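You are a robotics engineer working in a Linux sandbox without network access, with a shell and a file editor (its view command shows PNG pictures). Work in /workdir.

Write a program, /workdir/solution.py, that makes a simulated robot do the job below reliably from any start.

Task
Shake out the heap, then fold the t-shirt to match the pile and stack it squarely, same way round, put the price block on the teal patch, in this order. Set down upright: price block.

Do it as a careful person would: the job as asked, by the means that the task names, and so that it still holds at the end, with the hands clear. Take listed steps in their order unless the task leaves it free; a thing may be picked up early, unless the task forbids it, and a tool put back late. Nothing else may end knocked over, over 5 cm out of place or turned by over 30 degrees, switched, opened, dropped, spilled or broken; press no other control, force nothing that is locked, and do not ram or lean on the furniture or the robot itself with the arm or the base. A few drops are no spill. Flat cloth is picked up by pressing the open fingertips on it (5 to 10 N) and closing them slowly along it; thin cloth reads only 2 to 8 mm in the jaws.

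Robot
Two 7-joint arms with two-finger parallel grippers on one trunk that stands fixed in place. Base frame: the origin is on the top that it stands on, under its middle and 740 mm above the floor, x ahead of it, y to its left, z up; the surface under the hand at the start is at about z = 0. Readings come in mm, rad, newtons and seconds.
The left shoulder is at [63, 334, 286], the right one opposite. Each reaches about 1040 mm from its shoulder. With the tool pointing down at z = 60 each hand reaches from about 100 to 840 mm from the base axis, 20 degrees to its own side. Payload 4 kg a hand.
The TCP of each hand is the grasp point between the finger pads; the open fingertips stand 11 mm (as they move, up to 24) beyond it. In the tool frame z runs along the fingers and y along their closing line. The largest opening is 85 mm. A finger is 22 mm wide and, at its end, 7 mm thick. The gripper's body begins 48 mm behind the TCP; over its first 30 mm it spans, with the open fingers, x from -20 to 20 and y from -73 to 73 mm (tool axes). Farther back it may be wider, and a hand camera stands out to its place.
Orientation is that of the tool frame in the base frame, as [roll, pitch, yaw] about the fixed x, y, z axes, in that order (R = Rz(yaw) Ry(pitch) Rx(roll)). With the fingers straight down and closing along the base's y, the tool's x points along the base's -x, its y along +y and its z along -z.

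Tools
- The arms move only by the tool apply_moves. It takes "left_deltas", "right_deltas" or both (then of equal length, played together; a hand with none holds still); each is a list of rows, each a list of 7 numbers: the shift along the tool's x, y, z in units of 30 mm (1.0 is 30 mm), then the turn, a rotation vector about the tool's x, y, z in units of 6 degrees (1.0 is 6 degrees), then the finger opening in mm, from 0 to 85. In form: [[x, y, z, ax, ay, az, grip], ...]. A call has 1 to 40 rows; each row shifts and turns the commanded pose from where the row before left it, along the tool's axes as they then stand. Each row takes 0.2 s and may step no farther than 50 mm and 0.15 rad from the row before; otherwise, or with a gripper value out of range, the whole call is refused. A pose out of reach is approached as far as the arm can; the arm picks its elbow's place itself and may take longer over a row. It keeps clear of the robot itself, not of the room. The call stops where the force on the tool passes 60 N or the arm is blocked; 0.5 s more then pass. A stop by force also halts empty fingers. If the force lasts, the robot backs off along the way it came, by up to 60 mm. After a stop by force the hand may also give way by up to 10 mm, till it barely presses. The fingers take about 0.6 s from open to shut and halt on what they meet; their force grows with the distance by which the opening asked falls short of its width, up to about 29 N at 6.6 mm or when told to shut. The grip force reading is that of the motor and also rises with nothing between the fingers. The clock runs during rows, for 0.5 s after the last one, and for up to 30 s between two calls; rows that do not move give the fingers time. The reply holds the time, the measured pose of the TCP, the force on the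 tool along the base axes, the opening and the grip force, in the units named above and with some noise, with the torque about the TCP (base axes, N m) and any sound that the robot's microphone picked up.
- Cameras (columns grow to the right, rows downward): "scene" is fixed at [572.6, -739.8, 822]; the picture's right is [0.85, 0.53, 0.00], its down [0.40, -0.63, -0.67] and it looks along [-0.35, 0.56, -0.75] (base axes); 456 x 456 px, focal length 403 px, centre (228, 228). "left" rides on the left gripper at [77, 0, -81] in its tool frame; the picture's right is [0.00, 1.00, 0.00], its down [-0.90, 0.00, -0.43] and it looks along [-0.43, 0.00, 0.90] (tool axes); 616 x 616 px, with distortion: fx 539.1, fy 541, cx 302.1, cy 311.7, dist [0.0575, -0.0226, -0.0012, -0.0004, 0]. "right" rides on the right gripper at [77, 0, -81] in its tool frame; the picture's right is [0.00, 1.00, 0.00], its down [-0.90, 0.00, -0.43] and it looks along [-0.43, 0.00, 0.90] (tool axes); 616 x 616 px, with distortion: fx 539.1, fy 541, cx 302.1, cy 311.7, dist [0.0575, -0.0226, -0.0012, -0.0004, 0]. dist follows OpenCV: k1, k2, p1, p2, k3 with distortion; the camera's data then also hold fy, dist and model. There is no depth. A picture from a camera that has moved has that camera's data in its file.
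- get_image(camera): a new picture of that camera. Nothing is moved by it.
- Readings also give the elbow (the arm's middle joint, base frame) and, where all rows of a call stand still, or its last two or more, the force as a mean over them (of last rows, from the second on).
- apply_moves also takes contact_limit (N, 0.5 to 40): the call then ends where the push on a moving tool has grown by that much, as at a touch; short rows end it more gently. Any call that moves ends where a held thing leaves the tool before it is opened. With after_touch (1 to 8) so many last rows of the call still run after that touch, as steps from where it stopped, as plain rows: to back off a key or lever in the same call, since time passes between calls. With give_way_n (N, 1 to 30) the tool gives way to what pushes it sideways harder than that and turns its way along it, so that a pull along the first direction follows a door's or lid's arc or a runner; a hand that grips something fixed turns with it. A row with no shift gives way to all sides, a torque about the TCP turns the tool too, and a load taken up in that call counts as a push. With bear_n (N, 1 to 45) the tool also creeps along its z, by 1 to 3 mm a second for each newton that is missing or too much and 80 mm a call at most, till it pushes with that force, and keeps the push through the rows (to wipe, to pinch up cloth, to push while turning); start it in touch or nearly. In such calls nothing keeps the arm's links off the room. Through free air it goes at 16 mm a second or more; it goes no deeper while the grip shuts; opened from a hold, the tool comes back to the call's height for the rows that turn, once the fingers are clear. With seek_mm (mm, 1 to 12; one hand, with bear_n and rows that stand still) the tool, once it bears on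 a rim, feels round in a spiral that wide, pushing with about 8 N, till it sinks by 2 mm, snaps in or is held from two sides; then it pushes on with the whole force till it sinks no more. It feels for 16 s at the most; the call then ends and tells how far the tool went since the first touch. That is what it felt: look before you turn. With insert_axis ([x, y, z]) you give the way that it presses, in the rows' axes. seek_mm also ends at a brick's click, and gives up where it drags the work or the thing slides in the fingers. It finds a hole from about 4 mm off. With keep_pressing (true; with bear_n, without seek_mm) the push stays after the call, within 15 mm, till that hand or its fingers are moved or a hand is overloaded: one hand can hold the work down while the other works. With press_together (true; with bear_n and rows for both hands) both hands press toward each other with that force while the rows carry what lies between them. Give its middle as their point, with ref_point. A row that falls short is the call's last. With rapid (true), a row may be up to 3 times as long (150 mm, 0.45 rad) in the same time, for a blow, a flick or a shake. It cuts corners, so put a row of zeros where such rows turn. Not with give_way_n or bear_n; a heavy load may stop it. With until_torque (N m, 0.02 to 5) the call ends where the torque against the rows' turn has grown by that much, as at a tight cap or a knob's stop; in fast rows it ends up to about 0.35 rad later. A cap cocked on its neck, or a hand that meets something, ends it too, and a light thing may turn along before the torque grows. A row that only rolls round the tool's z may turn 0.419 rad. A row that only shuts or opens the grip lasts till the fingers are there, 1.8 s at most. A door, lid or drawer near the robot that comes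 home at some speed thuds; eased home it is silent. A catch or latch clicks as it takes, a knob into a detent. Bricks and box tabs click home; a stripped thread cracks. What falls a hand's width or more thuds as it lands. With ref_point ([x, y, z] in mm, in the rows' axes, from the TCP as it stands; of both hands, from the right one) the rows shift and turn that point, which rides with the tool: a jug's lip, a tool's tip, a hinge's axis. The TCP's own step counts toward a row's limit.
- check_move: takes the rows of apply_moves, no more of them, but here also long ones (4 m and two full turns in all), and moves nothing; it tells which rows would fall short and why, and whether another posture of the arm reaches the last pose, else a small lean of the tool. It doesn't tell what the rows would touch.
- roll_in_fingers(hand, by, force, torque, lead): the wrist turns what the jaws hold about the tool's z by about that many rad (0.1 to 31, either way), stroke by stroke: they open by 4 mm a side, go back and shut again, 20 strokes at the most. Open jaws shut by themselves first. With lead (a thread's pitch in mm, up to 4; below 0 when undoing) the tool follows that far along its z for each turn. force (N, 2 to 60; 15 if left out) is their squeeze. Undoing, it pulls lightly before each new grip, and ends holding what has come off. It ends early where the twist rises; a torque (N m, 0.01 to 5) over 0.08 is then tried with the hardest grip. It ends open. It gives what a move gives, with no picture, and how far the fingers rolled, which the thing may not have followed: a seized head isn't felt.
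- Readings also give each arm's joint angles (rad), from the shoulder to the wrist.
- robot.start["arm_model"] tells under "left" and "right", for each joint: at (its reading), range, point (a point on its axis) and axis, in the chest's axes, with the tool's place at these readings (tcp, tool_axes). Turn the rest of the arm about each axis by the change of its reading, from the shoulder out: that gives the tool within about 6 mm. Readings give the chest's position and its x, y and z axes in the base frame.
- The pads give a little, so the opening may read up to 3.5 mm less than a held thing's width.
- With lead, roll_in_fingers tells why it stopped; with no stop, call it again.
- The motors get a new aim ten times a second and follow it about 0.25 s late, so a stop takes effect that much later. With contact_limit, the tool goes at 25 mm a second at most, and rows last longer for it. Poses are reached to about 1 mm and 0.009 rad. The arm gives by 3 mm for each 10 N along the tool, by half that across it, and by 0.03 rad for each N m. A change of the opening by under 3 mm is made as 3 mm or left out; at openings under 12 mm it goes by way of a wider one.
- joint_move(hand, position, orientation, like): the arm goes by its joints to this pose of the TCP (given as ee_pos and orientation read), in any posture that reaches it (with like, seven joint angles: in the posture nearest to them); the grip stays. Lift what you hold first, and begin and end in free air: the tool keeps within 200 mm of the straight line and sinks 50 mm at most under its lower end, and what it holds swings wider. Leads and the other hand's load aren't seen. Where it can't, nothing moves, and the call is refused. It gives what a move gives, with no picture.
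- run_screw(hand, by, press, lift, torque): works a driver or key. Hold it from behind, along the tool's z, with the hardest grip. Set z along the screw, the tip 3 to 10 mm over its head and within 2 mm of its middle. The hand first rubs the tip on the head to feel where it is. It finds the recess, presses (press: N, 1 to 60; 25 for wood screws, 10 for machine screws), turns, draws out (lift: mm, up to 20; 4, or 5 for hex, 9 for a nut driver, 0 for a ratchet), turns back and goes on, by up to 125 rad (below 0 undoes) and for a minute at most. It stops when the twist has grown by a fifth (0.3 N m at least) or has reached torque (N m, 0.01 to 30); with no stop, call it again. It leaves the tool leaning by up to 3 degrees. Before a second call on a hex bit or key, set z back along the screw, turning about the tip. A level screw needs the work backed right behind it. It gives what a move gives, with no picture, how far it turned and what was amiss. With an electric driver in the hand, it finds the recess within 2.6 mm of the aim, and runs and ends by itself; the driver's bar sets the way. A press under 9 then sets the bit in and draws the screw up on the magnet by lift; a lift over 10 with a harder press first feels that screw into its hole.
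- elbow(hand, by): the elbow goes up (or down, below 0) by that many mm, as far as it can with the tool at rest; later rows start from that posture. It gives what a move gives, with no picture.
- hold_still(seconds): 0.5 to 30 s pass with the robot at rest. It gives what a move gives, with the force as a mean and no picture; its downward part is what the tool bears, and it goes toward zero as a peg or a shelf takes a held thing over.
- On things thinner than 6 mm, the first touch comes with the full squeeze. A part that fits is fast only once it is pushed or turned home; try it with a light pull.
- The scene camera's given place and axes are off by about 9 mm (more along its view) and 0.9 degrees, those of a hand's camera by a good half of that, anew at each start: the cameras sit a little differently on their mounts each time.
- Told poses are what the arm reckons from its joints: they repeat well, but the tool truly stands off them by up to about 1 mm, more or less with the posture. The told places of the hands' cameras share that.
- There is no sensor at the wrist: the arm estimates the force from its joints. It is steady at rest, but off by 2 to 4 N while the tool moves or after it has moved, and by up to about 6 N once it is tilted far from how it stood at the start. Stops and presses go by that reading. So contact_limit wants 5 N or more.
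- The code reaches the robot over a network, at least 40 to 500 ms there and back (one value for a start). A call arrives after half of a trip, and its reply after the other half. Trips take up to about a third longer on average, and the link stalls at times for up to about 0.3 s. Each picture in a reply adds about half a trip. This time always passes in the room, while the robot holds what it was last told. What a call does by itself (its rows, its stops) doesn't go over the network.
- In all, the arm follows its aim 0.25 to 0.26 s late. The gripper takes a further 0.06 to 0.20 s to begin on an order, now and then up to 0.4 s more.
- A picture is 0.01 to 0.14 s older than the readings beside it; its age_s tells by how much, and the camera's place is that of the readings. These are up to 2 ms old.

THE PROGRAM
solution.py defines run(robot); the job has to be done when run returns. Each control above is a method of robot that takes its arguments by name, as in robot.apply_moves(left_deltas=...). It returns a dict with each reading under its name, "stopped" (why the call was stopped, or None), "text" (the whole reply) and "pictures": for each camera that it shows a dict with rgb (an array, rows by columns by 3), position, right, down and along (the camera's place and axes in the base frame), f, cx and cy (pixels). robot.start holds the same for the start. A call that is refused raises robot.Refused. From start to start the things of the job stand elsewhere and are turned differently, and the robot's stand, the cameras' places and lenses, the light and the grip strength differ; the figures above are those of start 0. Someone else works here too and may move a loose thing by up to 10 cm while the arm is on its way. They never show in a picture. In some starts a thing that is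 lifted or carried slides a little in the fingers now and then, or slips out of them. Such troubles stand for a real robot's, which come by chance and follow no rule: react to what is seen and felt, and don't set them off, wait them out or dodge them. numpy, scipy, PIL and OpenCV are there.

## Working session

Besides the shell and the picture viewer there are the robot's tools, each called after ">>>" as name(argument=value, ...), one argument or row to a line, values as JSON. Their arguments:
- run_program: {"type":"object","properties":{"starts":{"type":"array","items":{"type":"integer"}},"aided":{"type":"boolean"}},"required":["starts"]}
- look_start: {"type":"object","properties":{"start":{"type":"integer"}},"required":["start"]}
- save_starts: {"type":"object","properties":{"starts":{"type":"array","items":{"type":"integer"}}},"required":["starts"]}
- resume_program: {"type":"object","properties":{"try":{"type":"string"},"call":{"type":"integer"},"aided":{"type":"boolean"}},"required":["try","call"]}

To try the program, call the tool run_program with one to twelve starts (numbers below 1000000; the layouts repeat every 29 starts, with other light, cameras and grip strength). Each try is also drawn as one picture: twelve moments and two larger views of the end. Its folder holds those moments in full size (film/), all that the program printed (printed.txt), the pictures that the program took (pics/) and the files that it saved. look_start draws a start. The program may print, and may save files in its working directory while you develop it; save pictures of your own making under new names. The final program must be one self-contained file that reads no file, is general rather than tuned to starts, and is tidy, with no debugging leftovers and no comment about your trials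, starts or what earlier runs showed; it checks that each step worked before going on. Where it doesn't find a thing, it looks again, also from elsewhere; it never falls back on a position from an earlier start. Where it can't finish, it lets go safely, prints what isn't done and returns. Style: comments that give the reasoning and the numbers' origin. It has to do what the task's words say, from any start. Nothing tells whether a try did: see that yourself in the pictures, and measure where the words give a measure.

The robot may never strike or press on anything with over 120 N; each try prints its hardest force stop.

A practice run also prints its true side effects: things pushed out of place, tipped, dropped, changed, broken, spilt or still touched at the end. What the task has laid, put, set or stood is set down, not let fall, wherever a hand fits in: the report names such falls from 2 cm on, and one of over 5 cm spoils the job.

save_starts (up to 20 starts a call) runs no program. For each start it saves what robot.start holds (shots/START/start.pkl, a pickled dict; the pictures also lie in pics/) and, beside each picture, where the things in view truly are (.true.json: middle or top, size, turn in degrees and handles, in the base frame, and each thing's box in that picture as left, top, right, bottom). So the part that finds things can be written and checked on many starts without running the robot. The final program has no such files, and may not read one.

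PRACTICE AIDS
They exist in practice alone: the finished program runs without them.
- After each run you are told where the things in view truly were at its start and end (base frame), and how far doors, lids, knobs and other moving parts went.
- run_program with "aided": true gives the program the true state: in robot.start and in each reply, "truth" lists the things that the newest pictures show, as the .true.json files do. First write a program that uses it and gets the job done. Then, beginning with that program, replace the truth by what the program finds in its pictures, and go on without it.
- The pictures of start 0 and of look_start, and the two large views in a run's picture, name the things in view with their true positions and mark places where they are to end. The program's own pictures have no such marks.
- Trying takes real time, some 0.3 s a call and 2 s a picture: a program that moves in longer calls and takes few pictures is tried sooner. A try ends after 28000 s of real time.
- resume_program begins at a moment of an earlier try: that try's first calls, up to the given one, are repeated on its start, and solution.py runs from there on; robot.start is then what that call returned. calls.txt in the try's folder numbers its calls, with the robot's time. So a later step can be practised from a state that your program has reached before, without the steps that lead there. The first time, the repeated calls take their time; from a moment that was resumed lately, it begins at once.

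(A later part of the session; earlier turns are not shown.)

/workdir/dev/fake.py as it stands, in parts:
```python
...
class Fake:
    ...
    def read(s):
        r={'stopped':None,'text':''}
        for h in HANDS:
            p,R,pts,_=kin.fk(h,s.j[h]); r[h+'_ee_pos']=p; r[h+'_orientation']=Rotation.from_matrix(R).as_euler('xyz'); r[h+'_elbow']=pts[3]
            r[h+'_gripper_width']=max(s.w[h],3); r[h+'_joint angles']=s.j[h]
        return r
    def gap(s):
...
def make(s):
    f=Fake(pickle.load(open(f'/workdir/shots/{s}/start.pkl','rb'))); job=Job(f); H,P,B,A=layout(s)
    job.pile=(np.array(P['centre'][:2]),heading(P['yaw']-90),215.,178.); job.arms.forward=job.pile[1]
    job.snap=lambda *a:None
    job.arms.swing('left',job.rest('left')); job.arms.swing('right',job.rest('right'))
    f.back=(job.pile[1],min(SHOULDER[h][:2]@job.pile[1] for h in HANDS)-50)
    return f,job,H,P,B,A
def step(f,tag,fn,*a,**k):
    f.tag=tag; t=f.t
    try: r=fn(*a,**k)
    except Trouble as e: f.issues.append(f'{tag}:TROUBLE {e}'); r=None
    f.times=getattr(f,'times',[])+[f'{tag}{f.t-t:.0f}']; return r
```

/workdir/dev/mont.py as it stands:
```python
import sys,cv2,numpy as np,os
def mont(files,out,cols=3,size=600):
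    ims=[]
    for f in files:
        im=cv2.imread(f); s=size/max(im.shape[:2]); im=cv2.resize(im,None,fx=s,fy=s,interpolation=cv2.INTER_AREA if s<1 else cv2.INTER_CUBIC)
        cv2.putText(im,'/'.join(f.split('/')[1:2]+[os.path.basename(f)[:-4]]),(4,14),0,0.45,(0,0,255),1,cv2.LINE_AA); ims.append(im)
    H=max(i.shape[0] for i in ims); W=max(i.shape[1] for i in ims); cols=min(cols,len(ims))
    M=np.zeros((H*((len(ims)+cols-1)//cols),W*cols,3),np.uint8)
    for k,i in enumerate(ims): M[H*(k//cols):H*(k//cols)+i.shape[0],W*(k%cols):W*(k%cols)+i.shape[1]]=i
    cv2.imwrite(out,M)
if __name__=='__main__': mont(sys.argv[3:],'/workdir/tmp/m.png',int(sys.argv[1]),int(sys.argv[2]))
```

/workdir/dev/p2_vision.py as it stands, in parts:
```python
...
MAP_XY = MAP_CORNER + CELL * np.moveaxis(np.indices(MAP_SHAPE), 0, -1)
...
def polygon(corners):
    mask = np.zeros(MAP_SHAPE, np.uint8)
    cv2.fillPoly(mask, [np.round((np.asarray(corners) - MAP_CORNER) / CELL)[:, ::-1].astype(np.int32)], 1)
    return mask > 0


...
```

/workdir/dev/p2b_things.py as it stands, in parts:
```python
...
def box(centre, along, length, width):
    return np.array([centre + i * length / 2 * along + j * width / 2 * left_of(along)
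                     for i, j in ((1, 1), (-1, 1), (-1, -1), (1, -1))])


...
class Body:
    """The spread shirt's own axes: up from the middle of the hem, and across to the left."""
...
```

```bash
cd /workdir; cat dev/p4_fold.py; cat dev/p5_run.py; cat dev/tail_log.py; cat dev/fake.py; cat /tmp/t3.py; cat dev/off.py; cat dev/ids.py | head -30
```

```text
    # ----- folding

    def turn_over(self, grips, targets, strictness=0.25, pressed=False):
        """Carry the gripped points over to their targets in an arc that never pulls the fold taut."""
        self.pinch(grips, strictness)
        reach = min(np.linalg.norm(targets[h] - grips[h][0]) for h in grips)
        for share, rise in ((0.2, 0.24), (0.5, 0.42), (0.8, 0.24), (1, 0)):
            self.carry({h: grips[h][0] + share * (targets[h] - grips[h][0]) for h in grips}, 7 + rise * reach, 32)
        self.release(grips, pressed)

    def handiest(self, *points):
        def effort(hand):
            return sum(np.linalg.norm(self.arms.within_reach(hand, [*p, TIP, 180, 0, 0])[4:]) for p in points)

        return "left" if effort("left") + 20 < effort("right") else "right"

    def fold_sides(self, body):
        """Fold each sleeve, then each hem corner, onto the back, till nothing lies outside the pile's width."""
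        shape, half = body.shape, self.pile[3] / 2 + 2
        for _ in range(5):
            up, across = body.own(outline(shape)).T
            folds = []
            for zone, weight, line in ((up > 200, 0.3, half), (up <= 200, -0.5, half - 12)):
                folds = [(side, zone, weight, line) for side in (1, -1) if (side * across[zone]).max() > half + 14]
                if folds:
                    break
            if not folds:
                return shape
            for side, zone, weight, line in folds:
                outside = zone & (side * across > half + 8)
                point, closing = tip_of(shape, lambda _: np.where(outside, side * across + weight * up, -np.inf), 13)
                u, v = body.own(point)
                target = body.place(u, 2 * side * line - v)
                hand = self.handiest(point, target)
                self.turn_over({hand: (point, closing)}, {hand: target})
            shape, _ = self.find_shirt()
        raise Trouble("the sides would not stay folded")

    @staticmethod
    def end_grips(body, shape, end, across, inset=10.0):
        """Grips on the far (1) or near (-1) edge: one finger comes down on the table, the other on the cloth."""
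        points, grips = body.own(outline(shape)), {}
        for hand, side in zip(HANDS, (1, -1)):
            lane = np.abs(points[:, 1] - side * across) < 8
            if not lane.any():
                raise Trouble("the folded shirt has lost its shape")
            grips[hand] = body.place(end * ((end * points[lane, 0]).max() - inset), side * across), body.up
        return grips

    def fold_across(self, body, shape, end):
        grips, others = self.end_grips(body, shape, end, 64), self.end_grips(body, shape, -end, 64)
        self.turn_over(grips, {hand: others[hand][0] for hand in HANDS}, 0.8)
        return self.find_shirt()[0]

    def stack(self, body, shape, end):
        grips = self.end_grips(body, shape, end, 68)
        up = body.own(outline(shape))[:, 0]
        hanging = np.ptp(up) - 25
        centre, along, length, _ = self.pile
        self.pinch(grips, 0.8)
        start = (grips["left"][0] + grips["right"][0]) / 2
        half = np.linalg.norm(grips["left"][0] - start)

        def line(place, forward):
            return {hand: place + side * half * left_of(forward) for hand, side in zip(HANDS, (1, -1))}

        high = PILE_TOP + hanging + 45
        self.carry(line(start - end * 0.2 * hanging * body.up, body.up), 0.55 * hanging, 32)
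        self.carry(line(start - end * 0.55 * hanging * body.up, body.up), high, 32)
        collar = centre - (length / 2 - 20) * along
        self.carry(line(collar + (hanging + 40) * along, along), high)
        self.arms.fingers(HANDS, 0, 0, 0, 0, 0).play()
        way = [(hanging + 35, hanging + 15), (hanging * 0.6, hanging * 0.62), (45, 35), (0, 8)]
        for ahead, z in way:
            self.carry(line(collar + ahead * along, along), PILE_TOP + z, 25)
        self.release(HANDS)

    # ----- the price block

    def set_block(self):
        patch = self.seek(find_patch, "teal patch", BOARD_TOP, self.pile[0] + 120 * self.pile[1], 420)
        near = patch[0] + 150 * left_of(self.pile[1])
        for _ in range(6):
            near, along = self.seek(find_block, "price block", BLOCK_TOP, near, 480)
            yaw = (bearing(along) - 10) % 180 + 100
            block = find_block(self.look("left", near, 270, BLOCK_TOP, yaw))
            if block is None:
                continue
            # The patch is 12 mm wider than the block on each side.
            if np.linalg.norm(block[0] - patch[0]) < 7 and abs(block[1] @ patch[1]) > 0.98:
                return
            try:
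                self.move_block(block, patch)
                near = patch[0]
            except Trouble:
                self.arms.fingers(["left"], 72, 72, 72).play()
        raise Trouble("the price block is not on the teal patch")

    def move_block(self, block, patch):
        """Take the block by its ends and carry it just clear of the board, where a slip does no harm."""
        arms = self.arms
        yaw = (bearing(block[1]) - 10) % 180 + 100
        turn = (bearing(patch[1]) - bearing(block[1]) + 90) % 180 - 90
        height = BLOCK_TOP - 3  # the fingertips then end 10 mm above the table

        def at(place, z, yaw, tilt):
            return np.array([*place, z, yaw, *(tilt * heading(yaw))])

        # The tool keeps one tilt throughout, so that the block stays upright.
        def cost(tilt):
            ends = at(block[0], height, yaw, tilt), at(patch[0], height, yaw + turn, tilt)
            return 5 * sum(arms.strain("left", end[:3], end[3], end[4:]) for end in ends) + abs(tilt)

        tilt = min(range(-30, 31, 2), key=cost)
        arms.to({"left": at(block[0], BLOCK_TOP + 30, yaw, tilt)}, 72).play()
        arms.to({"left": at(block[0], height, yaw, tilt)}, step=5).play(guarded=True, contact_limit=8)
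        if arms.pose["left"][2] > height + 5:
            raise Trouble("the fingers met something")
        arms.fingers(["left"], 56, 48, 40, 40).play()
        if not 44 < arms.width("left") < 54:
            raise Trouble("the block is not in the fingers")
        # Round the pile: first out to the patch's distance, then sideways.
        corner = block[0] + self.pile[1] * max(0, (patch[0] - block[0]) @ self.pile[1])
        for place, heading_then in ((block[0], yaw), (corner, yaw), (patch[0], yaw + turn)):
            arms.to({"left": at(place, height + BOARD_TOP + 10, heading_then, tilt)}, step=25)
        arms.play()
        arms.to({"left": at(patch[0], height - 1, yaw + turn, tilt)}, step=1.5).play(guarded=True, contact_limit=6)
        arms.fingers(["left"], 50, 60, 72, 72).to({"left": shifted(arms.end["left"], z=70)}, step=25).play()



# ======================= development only =======================
import time as _time, os as _os
_T0 = _time.time()
def log(*a):
    with open('log.txt', 'a') as f: print(*a, file=f)
def I(v): return [int(round(float(x))) for x in v]
class Proxy:
    def __init__(s, r):
        s.r, s.start, s.Refused, s.n, s.truth, s.pics = r, r.start, r.Refused, 0, r.start.get('truth'), 0
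    def thing(s, name):
        return [t for t in s.truth or [] if name in t['name']]
    def __getattr__(s, name):
        def call(**kw):
            import sys
            who = [f.f_code.co_name for f in (sys._getframe(k) for k in range(1, 6) if k < len(__import__('inspect').stack(0)))
                   if f.f_code.co_name not in ('_call', 'play')][:2]
            rep = getattr(s.r, name)(**kw)
            if name != 'check_move': s.n += 1
            n = len(kw.get('left_deltas') or kw.get('right_deltas') or [])
            o = {k: v for k, v in kw.items() if 'deltas' not in k and k not in ('position','orientation','like')}
            parts = []
            if 'left_ee_pos' in rep:
                for h in HANDS:
                    if h + '_deltas' in kw or name != 'apply_moves':
                        a = Arms.__new__(Arms); a.pose = {}; a._take(rep)
                        parts.append(f"{h[0].upper()}{I(a.pose[h])} f{I(rep[h + '_force'])} w={rep[h + '_gripper_width']} e{int(rep[h + '_elbow'][2])}")
            extra = [l[:160] for l in rep.get('text', '').split('\n') if l and ':' not in l[:26] and 'allow a turn' not in l and not l.startswith('stopped') and l != 'taken' and 'so far' not in l]
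            log(f"#{s.n} [{_time.time() - _T0:4.0f}s t={rep.get('time')}] {'<'.join(who)} {n or name} {o or ''} {(rep.get('stopped') or '')[:90]}", *parts, *extra)
            if rep.get('truth'):
                s.truth = rep['truth']
                for t in s.truth:
                    if 'neck' in t and name == 'get_image':
                        log('      ', [I(c) for c in t['own_corners']], 'neck', I(t['neck']), 'open', t['lies_open'], 'top', t['top_z'])
            return rep
        return call
exec(open('/workdir/dev/off.py').read())
import kin,pickle
class Fake:
    class Refused(Exception): pass
    def __init__(s,st,verbose=False):
        s.j={h:np.array(st[h+'_joint angles']) for h in HANDS}; s.w={h:85. for h in HANDS}; s.t=0; s.n=0; s.issues=[]; s.mingap=999; s.v=verbose
        s.start=s.read(); s.tag=''; s.back=None; s.minback=999
    def read(s):
        r={'stopped':None,'text':''}
        for h in HANDS:
            p,R,pts,_=kin.fk(h,s.j[h]); r[h+'_ee_pos']=p; r[h+'_orientation']=Rotation.from_matrix(R).as_euler('xyz'); r[h+'_elbow']=pts[3]
            r[h+'_gripper_width']=max(s.w[h],3); r[h+'_joint angles']=s.j[h]
        return r
    def gap(s):
        A=[]
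        for h in HANDS:
            p,R,pts,_=kin.fk(h,s.j[h]); L=np.vstack([np.linspace(SHOULDER[h]*[1,1,0],SHOULDER[h],6),np.linspace(SHOULDER[h],pts[3],8),np.linspace(pts[3],p-310*R[:,2],7)])
            A.append((np.vstack([L,p+HAND_BALLS[:,:3]@R.T]),np.r_[np.full(len(L),50.),HAND_BALLS[:,3]]))
            if s.back is not None:
                P,r=A[-1]; b=((P[7:,:2]@s.back[0])-r[7:]).min()-s.back[1]
                if b<s.minback: s.minback=b; s.backtag=s.tag
            P,r=A[-1]; post=(np.hypot(P[:,0],P[:,1])-r).min()-25
            if post<10: s.issues.append(f'{s.tag}:post{h[0]}{post:.0f}')
        (a,ra),(b,rb)=A; return (np.linalg.norm(a[:,None]-b,axis=-1)-ra[:,None]-rb).min()
    def apply_moves(s,**kw):
        s.n+=1; H=[h for h in HANDS if h+'_deltas' in kw]; cur={h:kin.fk(h,s.j[h])[:2] for h in H}
        N=len(kw[H[0]+'_deltas']); assert 1<=N<=40; s.t+=.8
        for i in range(N):
            dt=.2; bad=False
            for h in H:
                d=np.array(kw[h+'_deltas'][i]); p,R=cur[h]; p=p+R@d[:3]*30; R=R@Rotation.from_rotvec(np.radians(d[3:6]*6)).as_matrix(); cur[h]=p,R
                j,e=kin.ik(h,s.j[h],p,R); dt=max(dt,np.abs(j-s.j[h]).max()/1.0); s.j[h]=j; s.w[h]=d[6]
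                if e>4: s.issues.append(f'{s.tag}:short {h} {np.round(p)} {np.round(np.degrees(j))}'); bad=True
            s.t+=dt; g=s.gap()
            if g<s.mingap: s.mingap,s.gaptag=g,s.tag
            if bad: break
        if 'bear_n' in kw: s.t+=1.5
        return s.read()
    def joint_move(s,hand,position,orientation,like):
        s.j[hand],e=kin.ik(hand,like,np.array(position),Rotation.from_euler('xyz',orientation).as_matrix(),its=100); s.t+=5
        if s.tag: s.issues.append(s.tag+':swing')
        return s.read()
    def elbow(s,hand,by):
        p,R,pts,_=kin.fk(hand,s.j[hand]); j=s.j[hand].copy(); s.t+=1.5; s.issues.append(s.tag+':elbow'+hand[0])
        for _ in range(30):
            c=j.copy(); c[2]-=np.clip(c[2],-.1,.1); c,e=kin.ik(hand,c,p,R)
            if e>1: break
            j=c
        s.j[hand]=j; return s.read()
def layout(s):
    T=json.load(open(f'/workdir/shots/{s}/pics/000_scene.true.json'))['things']
    P=max([t for t in T if 'folded' in t['name']],key=lambda t:t['centre'][2]); B=[t for t in T if 'block' in t['name']][0]; A=[t for t in T if 'teal' in t['name']][0]
    return T[0],P,B,A
def make(s):
    f=Fake(pickle.load(open(f'/workdir/shots/{s}/start.pkl','rb'))); job=Job(f); H,P,B,A=layout(s)
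    job.pile=(np.array(P['centre'][:2]),heading(P['yaw']-90),215.,178.); job.arms.forward=job.pile[1]
    job.snap=lambda *a:None
    job.arms.swing('left',job.rest('left')); job.arms.swing('right',job.rest('right'))
    f.back=(job.pile[1],min(SHOULDER[h][:2]@job.pile[1] for h in HANDS)-50)
    return f,job,H,P,B,A
def step(f,tag,fn,*a,**k):
    f.tag=tag; t=f.t
    try: r=fn(*a,**k)
    except Trouble as e: f.issues.append(f'{tag}:TROUBLE {e}'); r=None
    f.times=getattr(f,'times',[])+[f'{tag}{f.t-t:.0f}']; return r
exec(open('/workdir/dev/fake.py').read())
import time
for s in [int(a) for a in sys.argv[1:]]:
    f,job,H,P,B,A=make(s); t0=time.time()
    for h in HANDS:
        for yaw, distance, aside in ((110, 560, 150), (110, 560, -150), (110, 300, 0),(230, 300, 0), (230, 560, -150), (230, 560, 150)):
            step(f,'cal'+h[0],job.look,h,np.array(A['top'][:2])+aside*heading(yaw+90),distance,6,yaw)
    f.times=[]
    job.edge=B['centre'][0]+56; job.edge=524 if job.edge<540 else 570 if job.edge<585 else 624
    job.spot=np.array([max(136,job.edge-425),P['centre'][1]-388])
    if s==10: job.spot,job.edge=np.array([248.,-204]),724
    S=job.spot; X,Y=np.array([1.,0]),np.array([0,1.])
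    step(f,'look',job.look,'right',H['centre'][:2],660); step(f,'look',job.look,'right',H['centre'][:2],480)
    step(f,'cone',job.hang_from,(np.array(H['own_corners'][2][:2]),job.pile[1]))
    step(f,'look',job.look,'right',job.shirt_at,660)
    step(f,'pair',job.spread,(S+[190,215],X),(S+[200,-220],X))
    step(f,'look',job.look,'right',job.shirt_at,660)
    step(f,'pair2',job.spread,(S+[12,235],X),(S+[300,-110],Y))
    step(f,'look',job.look,'right',job.shirt_at,660)
    step(f,'hem',job.spread,(S+[290,148],heading(-45)),(S+[290,-148],heading(45)))
    step(f,'look',job.look,'right',job.shirt_at,660)
    pts=[(0,160),(280,160),(260,205),(330,245),(395,95),(415,55),(400,0)]; pts+= [(u,-v) for u,v in pts[-2::-1]]
    shape=polygon(S+np.array(pts)); body=Body(shape,S+[0,160],S-[0,160])
    strip=polygon(S+np.array([(0,80),(395,92),(415,55),(400,0),(415,-55),(395,-92),(0,-80)]))
    half=polygon(S+np.array([(0,160),(280,92),(395,92),(415,55),(400,0),(415,-55),(395,-92),(280,-92),(0,-160)]))
    seq=[half,strip]
    def fs(*a): job.look('right',job.shirt_at,660); return seq.pop(0),None
    job.find_shirt=fs
    step(f,'sides',job.fold_sides,body)
    for end in (-1,1):
        pk=strip&((MAP_XY[...,0]>S[0]+200) if end<0 else polygon(S+box(np.array([100,0]),X,215,180)-0*S)); seq.append(pk)
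        step(f,f'across{end}_',job.fold_across,body,strip,end)
        step(f,f'stack{end}_',job.stack,body,pk,-end)
        step(f,'look',job.look,'left',job.pile[0],480,60)
        step(f,'look',job.look,'right',job.shirt_at,660)
    print(s,f'gap {f.mingap:.0f}@{f.gaptag} back {f.minback:.0f}@{f.backtag} cpu {time.time()-t0:.0f}',list(dict.fromkeys(f.issues)))
print(*f.times)
import sys,glob,json; sys.path.insert(0,'/workdir/dev')
exec(''.join(open('/workdir/dev/'+f).read() for f in ['p0_head.py','p1_motion.py','p2_vision.py','p2b_things.py','p3_job.py','p4_fold.py','p5_run.py']))
from vis0 import load
def crop(view,centre,half,marks=(),shape=None,scale=2):
    im=np.clip(view.rgb,0,255).astype(np.uint8)[...,::-1]
    i,j=((np.array(centre)-MAP_CORNER)/CELL).astype(int); h=int(half/CELL)
    im=np.pad(im,((h,h),(h,h),(0,0)))[i:i+2*h,j:j+2*h]; im=cv2.resize(im,None,fx=scale,fy=scale,interpolation=cv2.INTER_CUBIC)
    px=lambda p:tuple(int(v) for v in (((np.array(p[:2])-MAP_CORNER)/CELL-[i-h,j-h]+.5)*scale)[::-1])
    if shape is not None:
        for p in outline(shape): cv2.circle(im,px(p),0,(255,0,0))
    for p,c in marks: cv2.circle(im,px(p),4,c,-1)
    return im[::-1,::-1].copy()
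def sheet(ims,cols,out='/workdir/tmp/m.png'):
    H=max(i.shape[0] for i in ims); W=max(i.shape[1] for i in ims)
    M=np.zeros((H*((len(ims)+cols-1)//cols),W*cols,3),np.uint8)
    for k,i in enumerate(ims): M[H*(k//cols):H*(k//cols)+i.shape[0],W*(k%cols):W*(k%cols)+i.shape[1]]=i
    cv2.imwrite(out,M)
def label(im,t): cv2.putText(im,str(t),(4,14),0,0.5,(0,0,255),1,cv2.LINE_AA); return im
START_IDS={6548: 0, 6557: 1, 12410: 2, 2969: 3, 19029: 4, 22059: 5, 10903: 6, 18113: 7, 5290: 8, 7777: 9, 18175: 10, 17243: 11, 9825: 12, 8211: 13, 17864: 14, 18105: 15, 19127: 16, 12620: 17, 18434: 18, 29537: 19, 6327: 20, 12553: 21, 19005: 22, 5915: 23, 13118: 24, 17156: 25, 26249: 26, 18277: 27, 6938: 28, 3152: 29, 12238: 30, 9508: 31, 18901: 32, 18174: 33, 19129: 34, 7892: 35, 18600: 36, 19013: 37, 9146: 38, 19527: 39}
def start_id(robot): return START_IDS.get(int(round(robot.start["pictures"]["scene"]["position"].sum()*10)),-1)
```

```bash
cd /workdir; ls runs/006_start0 runs/006_start0/film runs/009_start1; cat dev/e6.py; tail -30 runs/009_start1/log.txt; cat shots/0/pics/000_scene.true.json | head -c 3000
```

```text
runs/006_start0:
calls.txt
film
film.png
log.txt
look001_left.pkl
look002_scene.pkl
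look003_scene.pkl
look004_right.pkl
pics
printed.txt
solution.py
v01_cone.png
v02_hang.png
v03_shaken.png
v04_flat.png

runs/006_start0/film:
00_0s.png
01_14s.png
02_22s.png
03_29s.png
04_36s.png
05_36s.png
06_36s.png
07_42s.png
08_43s.png
09_50s.png
10_55s.png
11_55s.png

runs/009_start1:
calls.txt
film
film.png
log.txt
pics
printed.txt
solution.py
def run(robot):
    r=Proxy(robot); job=Job(r)
    job.survey()
    T={t['name']:t for t in robot.start['truth'][::-1]}
    print('mount',np.round(job.mount['left'],1),np.round(job.mount['right'],1),'pile',I(job.pile[0]),round(bearing(job.pile[1]),1),I(job.pile[2:]),'spot',I(job.spot),'edge',job.edge)
    shape,view=job.find_shirt(); p,o=job.heap_tip(shape)
    print('tip',I(p),I([bearing(o)]))
    print('R patch',find_patch(job.look('right',job.pile[0]+120*job.pile[1],680,6))[0].round(1))
    job.set_block()
#35 [ 144s t=73.0] call<travel 7   L[400, 269, 360, 140, -10, 3] f[1, -1, 1] w=85.3 e697 R[402, -478, 582, 165, 12, -8] f[2, -1, 2] w=85.3 e702
#36 [ 146s t=None] call<snap get_image {'camera': 'right'} 
       [[171, -662, 2], [163, -571, 2], [140, -537, 1], [137, -721, 1]] neck [21, -588, 2] open 0.2 top 73.0
#37 [ 150s t=76.2] call<travel 7   L[400, 270, 360, 140, -10, 2] f[1, -1, -1] w=85.3 e697 R[358, -312, 419, 165, -8, -38] f[1, 1, 4] w=85.3 e687
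#38 [ 153s t=None] call<snap get_image {'camera': 'right'} 
       [[171, -662, 2], [163, -571, 2], [140, -537, 1], [137, -721, 1]] neck [21, -588, 2] open 0.2 top 73.0
#39 [ 158s t=79.9] call<travel 11   L[400, 271, 360, 140, -10, 2] f[0, -3, 0] w=85.3 e697 R[468, -256, 529, 165, 4, 20] f[0, 0, 0] w=85.3 e684
#40 [ 160s t=None] call<snap get_image {'camera': 'right'} 
       [[171, -662, 2], [163, -571, 2], [140, -537, 1], [137, -721, 1]] neck [21, -588, 2] open 0.2 top 73.0
#41 [ 164s t=83.7] call<travel 7   L[358, -28, 328, 130, 8, -8] f[2, -2, 2] w=85.3 e693 R[380, -450, 359, 150, -10, 4] f[1, 1, 1] w=85.3 e689
#42 [ 166s t=None] call<snap get_image {'camera': 'left'} 
       [[171, -662, 2], [163, -571, 2], [140, -537, 1], [137, -721, 1]] neck [21, -588, 2] open 0.2 top 73.0
#43 [ 170s t=86.5] call<travel 3   L[414, 49, 414, 130, 4, -8] f[0, -2, 0] w=85.3 e694 R[380, -450, 360, 150, -10, 4] f[2, 0, 0] w=85.3 e691
#44 [ 171s t=None] call<snap get_image {'camera': 'left'} 
       [[171, -662, 2], [163, -571, 2], [140, -537, 1], [137, -721, 1]] neck [21, -588, 2] open 0.2 top 73.0
#45 [ 178s t=90.0] call<travel 10   L[420, 129, 204, 175, 16, 0] f[2, -1, 2] w=85.3 e696 R[380, -450, 360, 150, -10, 4] f[2, 0, 0] w=85.3 e691
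#46 [ 180s t=None] call<snap get_image {'camera': 'left'} 
       [[171, -662, 2], [163, -571, 2], [140, -537, 1], [137, -721, 1]] neck [21, -588, 2] open 0.2 top 73.0
#47 [ 185s t=92.4] call<move_block 4   L[456, 134, 64, 176, 0, 0] f[1, -1, 0] w=72.4 e622
#48 [ 188s t=94.6] call<move_block 7 {'contact_limit': 8}  L[456, 133, 30, 176, 0, 0] f[0, -2, 4] w=72.4 e604
#49 [ 191s t=96.6] call<move_block 4   L[456, 132, 32, 176, 0, 0] f[0, -2, 1] w=50.0 e604
#50 [ 199s t=100.5] call<move_block 12   L[389, -89, 47, 178, 0, 0] f[1, -1, 1] w=50.0 e574
#51 [ 203s t=103.4] call<move_block 12 {'contact_limit': 6} stopped in row 11 (left hand): the force on the tool changed by as much as was asked; the  L[390, -90, 38, 178, 0, 0] f[1, 0, 1] w=50.0 e569
#52 [ 207s t=105.8] call<move_block 7   L[390, -89, 108, 178, 0, 0] f[1, -2, 0] w=72.7 e600
#53 [ 210s t=108.2] call<travel 8   L[364, -74, 414, 130, 12, -12] f[0, -4, 1] w=85.3 e693 R[380, -450, 360, 150, -10, 4] f[2, 0, 1] w=85.3 e691
#54 [ 212s t=None] call<snap get_image {'camera': 'left'} 
       [[171, -662, 2], [163, -571, 2], [140, -537, 1], [137, -721, 1]] neck [21, -588, 2] open 0.2 top 73.0
#55 [ 215s t=111.2] call<travel 7   L[343, -90, 201, 180, 20, 0] f[0, -1, 1] w=85.3 e660 R[380, -450, 360, 150, -10, 5] f[2, 0, 1] w=85.3 e690
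#56 [ 217s t=None] call<snap get_image {'camera': 'left'} 
       [[171, -662, 2], [163, -571, 2], [140, -537, 1], [137, -721, 1]] neck [21, -588, 2] open 0.2 top 73.0
{"time_s": 0.0, "things": [{"name": "rumpled yellow t-shirt", "centre": [259.0, -551.0, 28.0], "corners": [[361.0, -614.0, 13.0], [259.0, -439.0, 11.0], [137.0, -520.0, 7.0], [270.0, -650.0, 38.0]], "top_z": 73.0, "own_corners": [[324.0, -559.0, 2.0], [283.0, -477.0, 2.0], [249.0, -455.0, 1.0], [315.0, -626.0, 1.0]], "lies_open": 0.2, "neck": [158.0, -545.0, 2.0], "box": [97, 327, 187, 437]}, {"name": "price block", "centre": [568.0, 192.0, 17.0], "size": [50.0, 26.0, 34.0], "yaw": 85.0, "tilt": 0, "foot_top_z": [0.0, 34.0], "box": [388, 201, 407, 223]}, {"name": "teal patch", "top": [497.0, 63.0, 6.0], "size": [80.0, 50.0], "yaw": 91.0}, {"name": "folded yellow t-shirt", "centre": [344.0, 122.0, 37.0], "size": [189.0, 229.0, 21.0], "yaw": 92.0, "tilt": 0, "foot_top_z": [27.0, 48.0], "box": [273, 165, 360, 224]}, {"name": "shirt board", "centre": [373.0, 120.0, 3.0], "size": [220.0, 310.0, 6.0], "yaw": 91.0, "tilt": 0, "foot_top_z": [0.0, 6.0], "box": [258, 166, 386, 251]}, {"name": "folded yellow t-shirt", "centre": [336.0, 119.0, 16.0], "size": [189.0, 229.0, 21.0], "yaw": 91.0, "tilt": 0, "foot_top_z": [4.0, 28.0], "box": [271, 193, 351, 230]}]}
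```

View /workdir/start0/pics/000_scene.png

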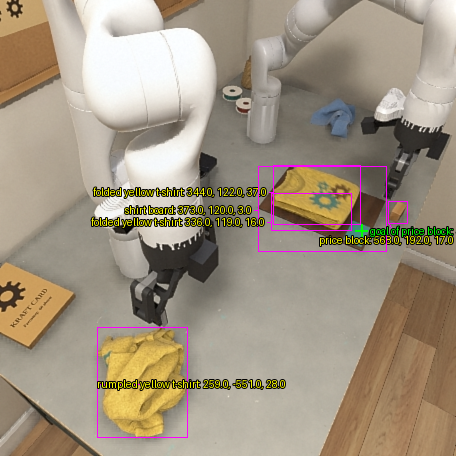

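```bash
cd /workdir; python3 dev/mont.py 6 300 runs/006_start{0,2,3,4,5,7,8,11,16,17,19,22}/v04_flat.png; cat runs/006_start0/log.txt | cut -c1-220 | tail -30
```

```text
#1 [   4s t=2.9]   L[399, 100, 400, 100, 0, 0] f[2, 0, -1] w=85.1 R[249, -456, 227, 96, -1, 10] f[0, -2, 1] w=85.1
#2 [  12s t=4.7] approach  L[400, 100, 400, 100, 0, 0] f[1, 0, -1] w=85.1 R[248, -456, 33, 96, -1, 10] f[-1, 0, 3] w=45.1
#3 [ 184s t=14.0] pinch  L[400, 100, 400, 100, 0, 0] f[1, -1, -1] w=85.1 R[247, -455, 27, 96, -1, 10] f[-2, 0, 6] w=3.8
#4 [ 248s t=17.3] lift  L[400, 100, 400, 100, 0, 0] f[1, -1, -1] w=85.1 R[400, -148, 536, 96, 7, 3] f[0, -2, -1] w=3.5
#5 [ 328s t=22.2] lay  L[400, 100, 400, 100, 0, 0] f[1, -1, -1] w=85.1 R[401, -607, 38, 95, 0, 0] f[0, 0, 3] w=3.5
#6 [ 369s t=24.9]   L[366, -248, 444, 118, 12, -22] f[0, 0, -2] w=85.1 R[401, -607, 38, 95, 0, 0] f[0, 0, 3] w=3.5
#7 [ 378s t=None] look left cone 
      [[377, -192, 6], [534, -369, 2], [402, -616, 8], [339, -270, 1]] neck [394, -412, 28] open 0.42 top 40.0
#8 [ 432s t=28.6] approach  L[340, -280, 32, 101, 0, 0] f[0, -1, 0] w=35.5 R[401, -607, 38, 95, 0, 0] f[0, 0, 3] w=3.5
#9 [ 508s t=32.2] pinch  L[343, -281, 29, 100, 0, 0] f[2, 0, 7] w=4.5 R[401, -607, 38, 95, 0, 0] f[0, 0, 3] w=3.5
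#10 [ 603s t=35.8] lift2 stopped in row 11 (right hand): the held thing left the tool; the commanded pose is now th L[398, -95, 445, 101, 2, -3] f[0, 0, -1] w=4.5 R[399, -526, 450, 96, 0, 0] f[0, 0, 0] w=0.0
#11 [ 613s t=None] look scene hang 
      [[431, -48, 359], [467, -88, 203], [427, -235, 33], [388, -91, 403]] neck [390, -201, 265] open 0.13 top 436.0
#12 [ 698s t=42.1] shake  L[398, -95, 444, 101, 2, -3] f[0, -1, -1] w=4.5 R[399, -526, 450, 96, 0, 0] f[0, -1, 1] w=0.0
#13 [ 705s t=None] look scene shaken 
      [[423, -48, 354], [457, -80, 200], [465, -157, 23], [388, -92, 402]] neck [355, -126, 233] open 0.13 top 433.0
#14 [ 787s t=49.6] drag  L[180, -95, 39, 101, 0, 0] f[2, -1, 0] w=4.5 R[180, -525, 40, 96, -3, 5] f[0, -1, 1] w=0.0
#15 [ 802s t=51.5] open  L[180, -96, 39, 101, 0, 0] f[1, -1, 0] w=40.3 R[180, -525, 40, 96, -3, 5] f[0, -1, 1] w=40.0
#16 [ 821s t=54.7]   L[350, 100, 351, 100, 0, 0] f[0, 0, 0] w=84.8 R[336, -312, 574, 184, 25, 1] f[1, -2, 0] w=84.8
#17 [ 824s t=None] look right flat 
      [[246, -56, 17], [383, -38, 9], [574, -210, 7], [189, -84, 8]] neck [360, -67, 2] open 0.43 top 51.0
```

View /workdir/tmp/m.png

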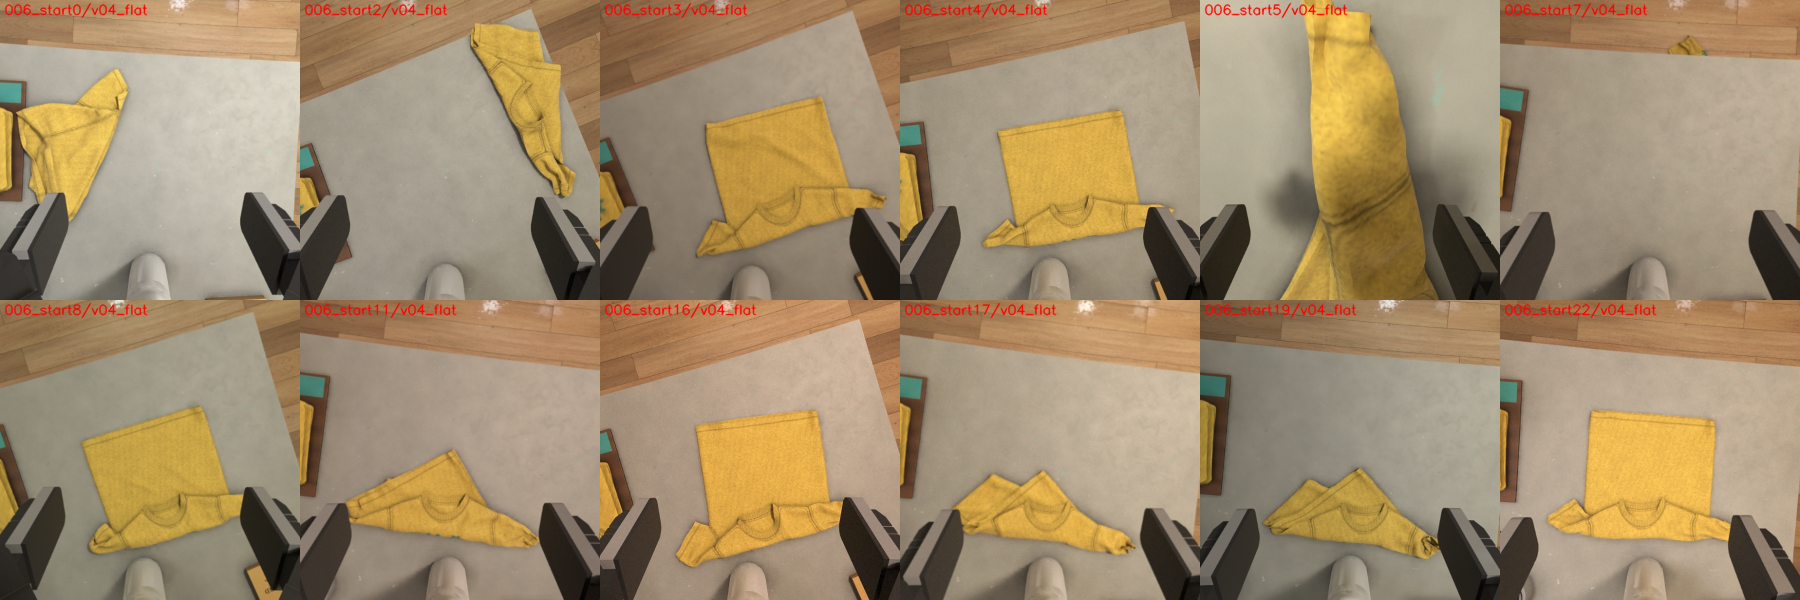

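```bash
cd /workdir; cat > /tmp/dbg.py <<'E'
exec(open('/workdir/dev/fake.py').read())
for s,end in ((1,-1),(21,1),(10,-1),(10,1)):
    f,job,H,P,B,A=make(s)
    job.edge=524; job.spot=np.array([max(136,job.edge-425),P['centre'][1]-388])
    if s==10: job.spot,job.edge=np.array([248.,-204]),724
    S=job.spot; X=np.array([1.,0])
    pts=[(0,160),(280,160),(260,205),(330,245),(395,95),(415,55),(400,0)]; pts+= [(u,-v) for u,v in pts[-2::-1]]
    shape=polygon(S+np.array(pts)); body=Body(shape,S+[0,160],S-[0,160])
    strip=polygon(S+np.array([(0,80),(395,92),(415,55),(400,0),(415,-55),(395,-92),(0,-80)]))
    pk=strip&((MAP_XY[...,0]>S[0]+200) if end<0 else polygon(S+box(np.array([100,0]),X,215,180)-0*S))
    to=job.arms.to
    def logto(goals,*a,**k):
        print('   ',{h:np.round(p).astype(int).tolist() for h,p in goals.items()}, round(gap(goals)) if len(goals)==2 else '')
        return to(goals,*a,**k)
    job.arms.to=logto
    print(s,end,job.pile)
    step(f,'stack',job.stack,body,pk,-end); print(f.issues)
E
python3 /tmp/dbg.py
```

```text
1 -1 (array([240., -24.]), array([ 0.9998477 , -0.01745241]), 215.0, 178.0)
    {} 
    {'right': [538, -480, 125, 92, 0, 0], 'left': [538, -334, 127, 100, 4, -24]} 39
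    {'left': [538, -334, 127, 100, 4, -24], 'right': [538, -480, 125, 92, 0, 0]} 39
    {'left': [538, -334, 30, 100, 4, -24], 'right': [538, -480, 28, 92, 0, 0]} 39
    {'left': [518, -334, 83, 100, 6, -24], 'right': [520, -480, 78, 92, 0, 0]} 39
    {'left': [499, -334, 130, 101, 6, -24], 'right': [501, -480, 128, 93, 0, 0]} 40
    {'left': [466, -334, 221, 101, 6, -24], 'right': [468, -480, 216, 93, 0, 0]} 39
    {'left': [433, -334, 306, 101, 6, -24], 'right': [435, -480, 304, 93, 0, 0]} 40
    {'left': [418, -210, 309, 101, 0, -12], 'right': [419, -354, 305, 93, -6, 6]} 25
    {'left': [400, -82, 307, 100, 0, -12], 'right': [404, -225, 306, 92, -12, 6]} 26
    {'left': [383, 47, 306, 100, 0, -12], 'right': [385, -97, 306, 92, -12, 6]} 25
    {'left': [378, 47, 276, 100, 0, -12], 'right': [380, -97, 276, 92, -12, 6]} 25
    {'left': [325, 48, 234, 100, -6, -12], 'right': [323, -96, 233, 92, -6, 6]} 26
    {'left': [272, 51, 190, 100, -12, -18], 'right': [267, -92, 188, 92, -6, 0]} 29
    {'left': [235, 52, 150, 100, -6, -18], 'right': [231, -92, 147, 92, 0, 0]} 30
    {'left': [201, 52, 107, 100, -6, -18], 'right': [196, -91, 105, 92, 0, 0]} 30
    {'left': [156, 51, 80, 100, -6, -12], 'right': [154, -93, 79, 92, -6, 6]} 26
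    {'left': [156, 51, 181, 100, -6, -12], 'right': [154, -93, 180, 92, -6, 6]} 26
['stack:TROUBLE the arms would meet']
21 1 (array([247.,  64.]), array([ 0.99939083, -0.0348995 ]), 215.0, 178.0)
    {} 
    {'right': [148, -405, 127, 100, -6, 32], 'left': [145, -249, 127, 100, 3, -16]} 12
    {'left': [145, -249, 127, 100, 3, -16], 'right': [148, -405, 127, 100, -6, 32]} 12
    {'left': [145, -249, 30, 100, 3, -16], 'right': [148, -405, 30, 100, -6, 32]} 38
    {'left': [167, -256, 79, 100, -6, 0], 'right': [169, -402, 82, 100, -12, 24]} 35
    {'left': [183, -256, 125, 100, 0, 0], 'right': [187, -402, 127, 100, -12, 24]} 32
    {'left': [215, -256, 211, 100, 0, 0], 'right': [222, -402, 216, 100, -18, 24]} 37
    {'left': [247, -256, 298, 100, 0, 0], 'right': [256, -401, 300, 100, -24, 24]} 40
    {'left': [293, -128, 298, 99, 0, 0], 'right': [301, -274, 304, 99, -24, 24]} 39
    {'left': [339, -1, 298, 99, 0, 0], 'right': [343, -144, 302, 99, -18, 18]} 25
    {'left': [387, 130, 299, 98, -6, -6], 'right': [380, -14, 300, 98, 0, 12]} 27
    {'left': [382, 130, 269, 98, -6, -6], 'right': [375, -14, 270, 98, 0, 12]} 27
    {'left': [331, 132, 228, 98, -12, -6], 'right': [318, -9, 228, 98, 6, 6]} 26
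    {'left': [277, 134, 185, 98, -12, -6], 'right': [264, -7, 185, 98, 6, 6]} 26
    {'left': [244, 135, 147, 98, -12, -6], 'right': [232, -6, 146, 98, 6, 6]} 26
    {'left': [209, 136, 106, 98, -6, -6], 'right': [202, -7, 107, 98, 0, 12]} 27
    {'left': [164, 135, 79, 98, -6, 0], 'right': [157, -8, 80, 98, 0, 18]} 27
    {'left': [164, 135, 180, 98, -6, 0], 'right': [157, -8, 181, 98, 0, 18]} 27
['stack:TROUBLE the arms would meet']
10 -1 (array([178., 158.]), array([0.62932039, 0.77714596]), 215.0, 178.0)
    {} 
    {'right': [650, -274, 126, 92, 0, 4], 'left': [652, -129, 127, 92, 1, -16]} 29
    {'left': [652, -129, 127, 92, 1, -16], 'right': [650, -274, 126, 92, 0, 4]} 29
    {'left': [652, -129, 30, 92, 1, -16], 'right': [650, -274, 29, 92, 0, 4]} 29
    {'left': [633, -129, 82, 92, 0, -18], 'right': [632, -272, 78, 92, 0, 0]} 26
    {'left': [613, -129, 130, 93, 0, -18], 'right': [613, -272, 128, 93, 0, 0]} 26
    {'left': [580, -129, 220, 93, 0, -18], 'right': [580, -272, 216, 93, 0, 0]} 26
    {'left': [547, -129, 306, 93, 0, -18], 'right': [547, -272, 304, 93, 0, 0]} 26
    {'left': [464, -15, 309, 105, 0, -24], 'right': [490, -148, 304, 105, 0, 0]} 28
    {'left': [385, 99, 308, 118, -12, -30], 'right': [433, -23, 304, 118, 0, 0]} 34
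    {'left': [307, 213, 306, 132, -24, -36], 'right': [377, 101, 304, 132, 0, 0]} 31
    {'left': [223, 326, 304, 144, -24, -42], 'right': [320, 225, 304, 144, 0, 0]} 31
    {'left': [220, 322, 274, 144, -24, -42], 'right': [317, 221, 274, 144, 0, 0]} 31
    {'left': [185, 279, 235, 144, -24, -42], 'right': [282, 178, 231, 144, 0, 0]} 32
    {'left': [152, 236, 187, 144, -30, -42], 'right': [247, 135, 187, 144, 0, 0]} 25
    {'left': [108, 190, 153, 144, 30, 12], 'right': [226, 109, 146, 144, 0, 0]} 34
['stack:elbowl', 'stack:TROUBLE the arms would meet']
10 1 (array([178., 158.]), array([0.62932039, 0.77714596]), 215.0, 178.0)
    {} 
    {'right': [262, -281, 127, 116, -11, 22], 'left': [258, -136, 125, 92, 0, 0]} 31
    {'left': [258, -136, 125, 92, 0, 0], 'right': [262, -281, 127, 116, -11, 22]} 31
    {'left': [258, -136, 28, 92, 0, 0], 'right': [262, -281, 30, 116, -11, 22]} 31
    {'left': [276, -136, 76, 92, 0, 0], 'right': [281, -279, 81, 116, -12, 18]} 25
    {'left': [295, -136, 125, 92, 0, 0], 'right': [300, -279, 127, 116, -12, 18]} 25
    {'left': [327, -136, 211, 92, 0, 0], 'right': [332, -279, 216, 116, -12, 18]} 25
    {'left': [359, -136, 298, 92, 0, 0], 'right': [366, -279, 300, 116, -18, 18]} 28
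    {'left': [322, -25, 298, 104, 0, 0], 'right': [355, -158, 304, 128, -18, 24]} 33
    {'left': [285, 80, 300, 117, 0, 12], 'right': [347, -37, 302, 141, -24, 30]} 27
    {'left': [258, 211, 298, 131, -30, -42], 'right': [327, 97, 299, 155, 0, 0]} 27
['stack:elbowl', 'stack:TROUBLE the arms would meet']
```

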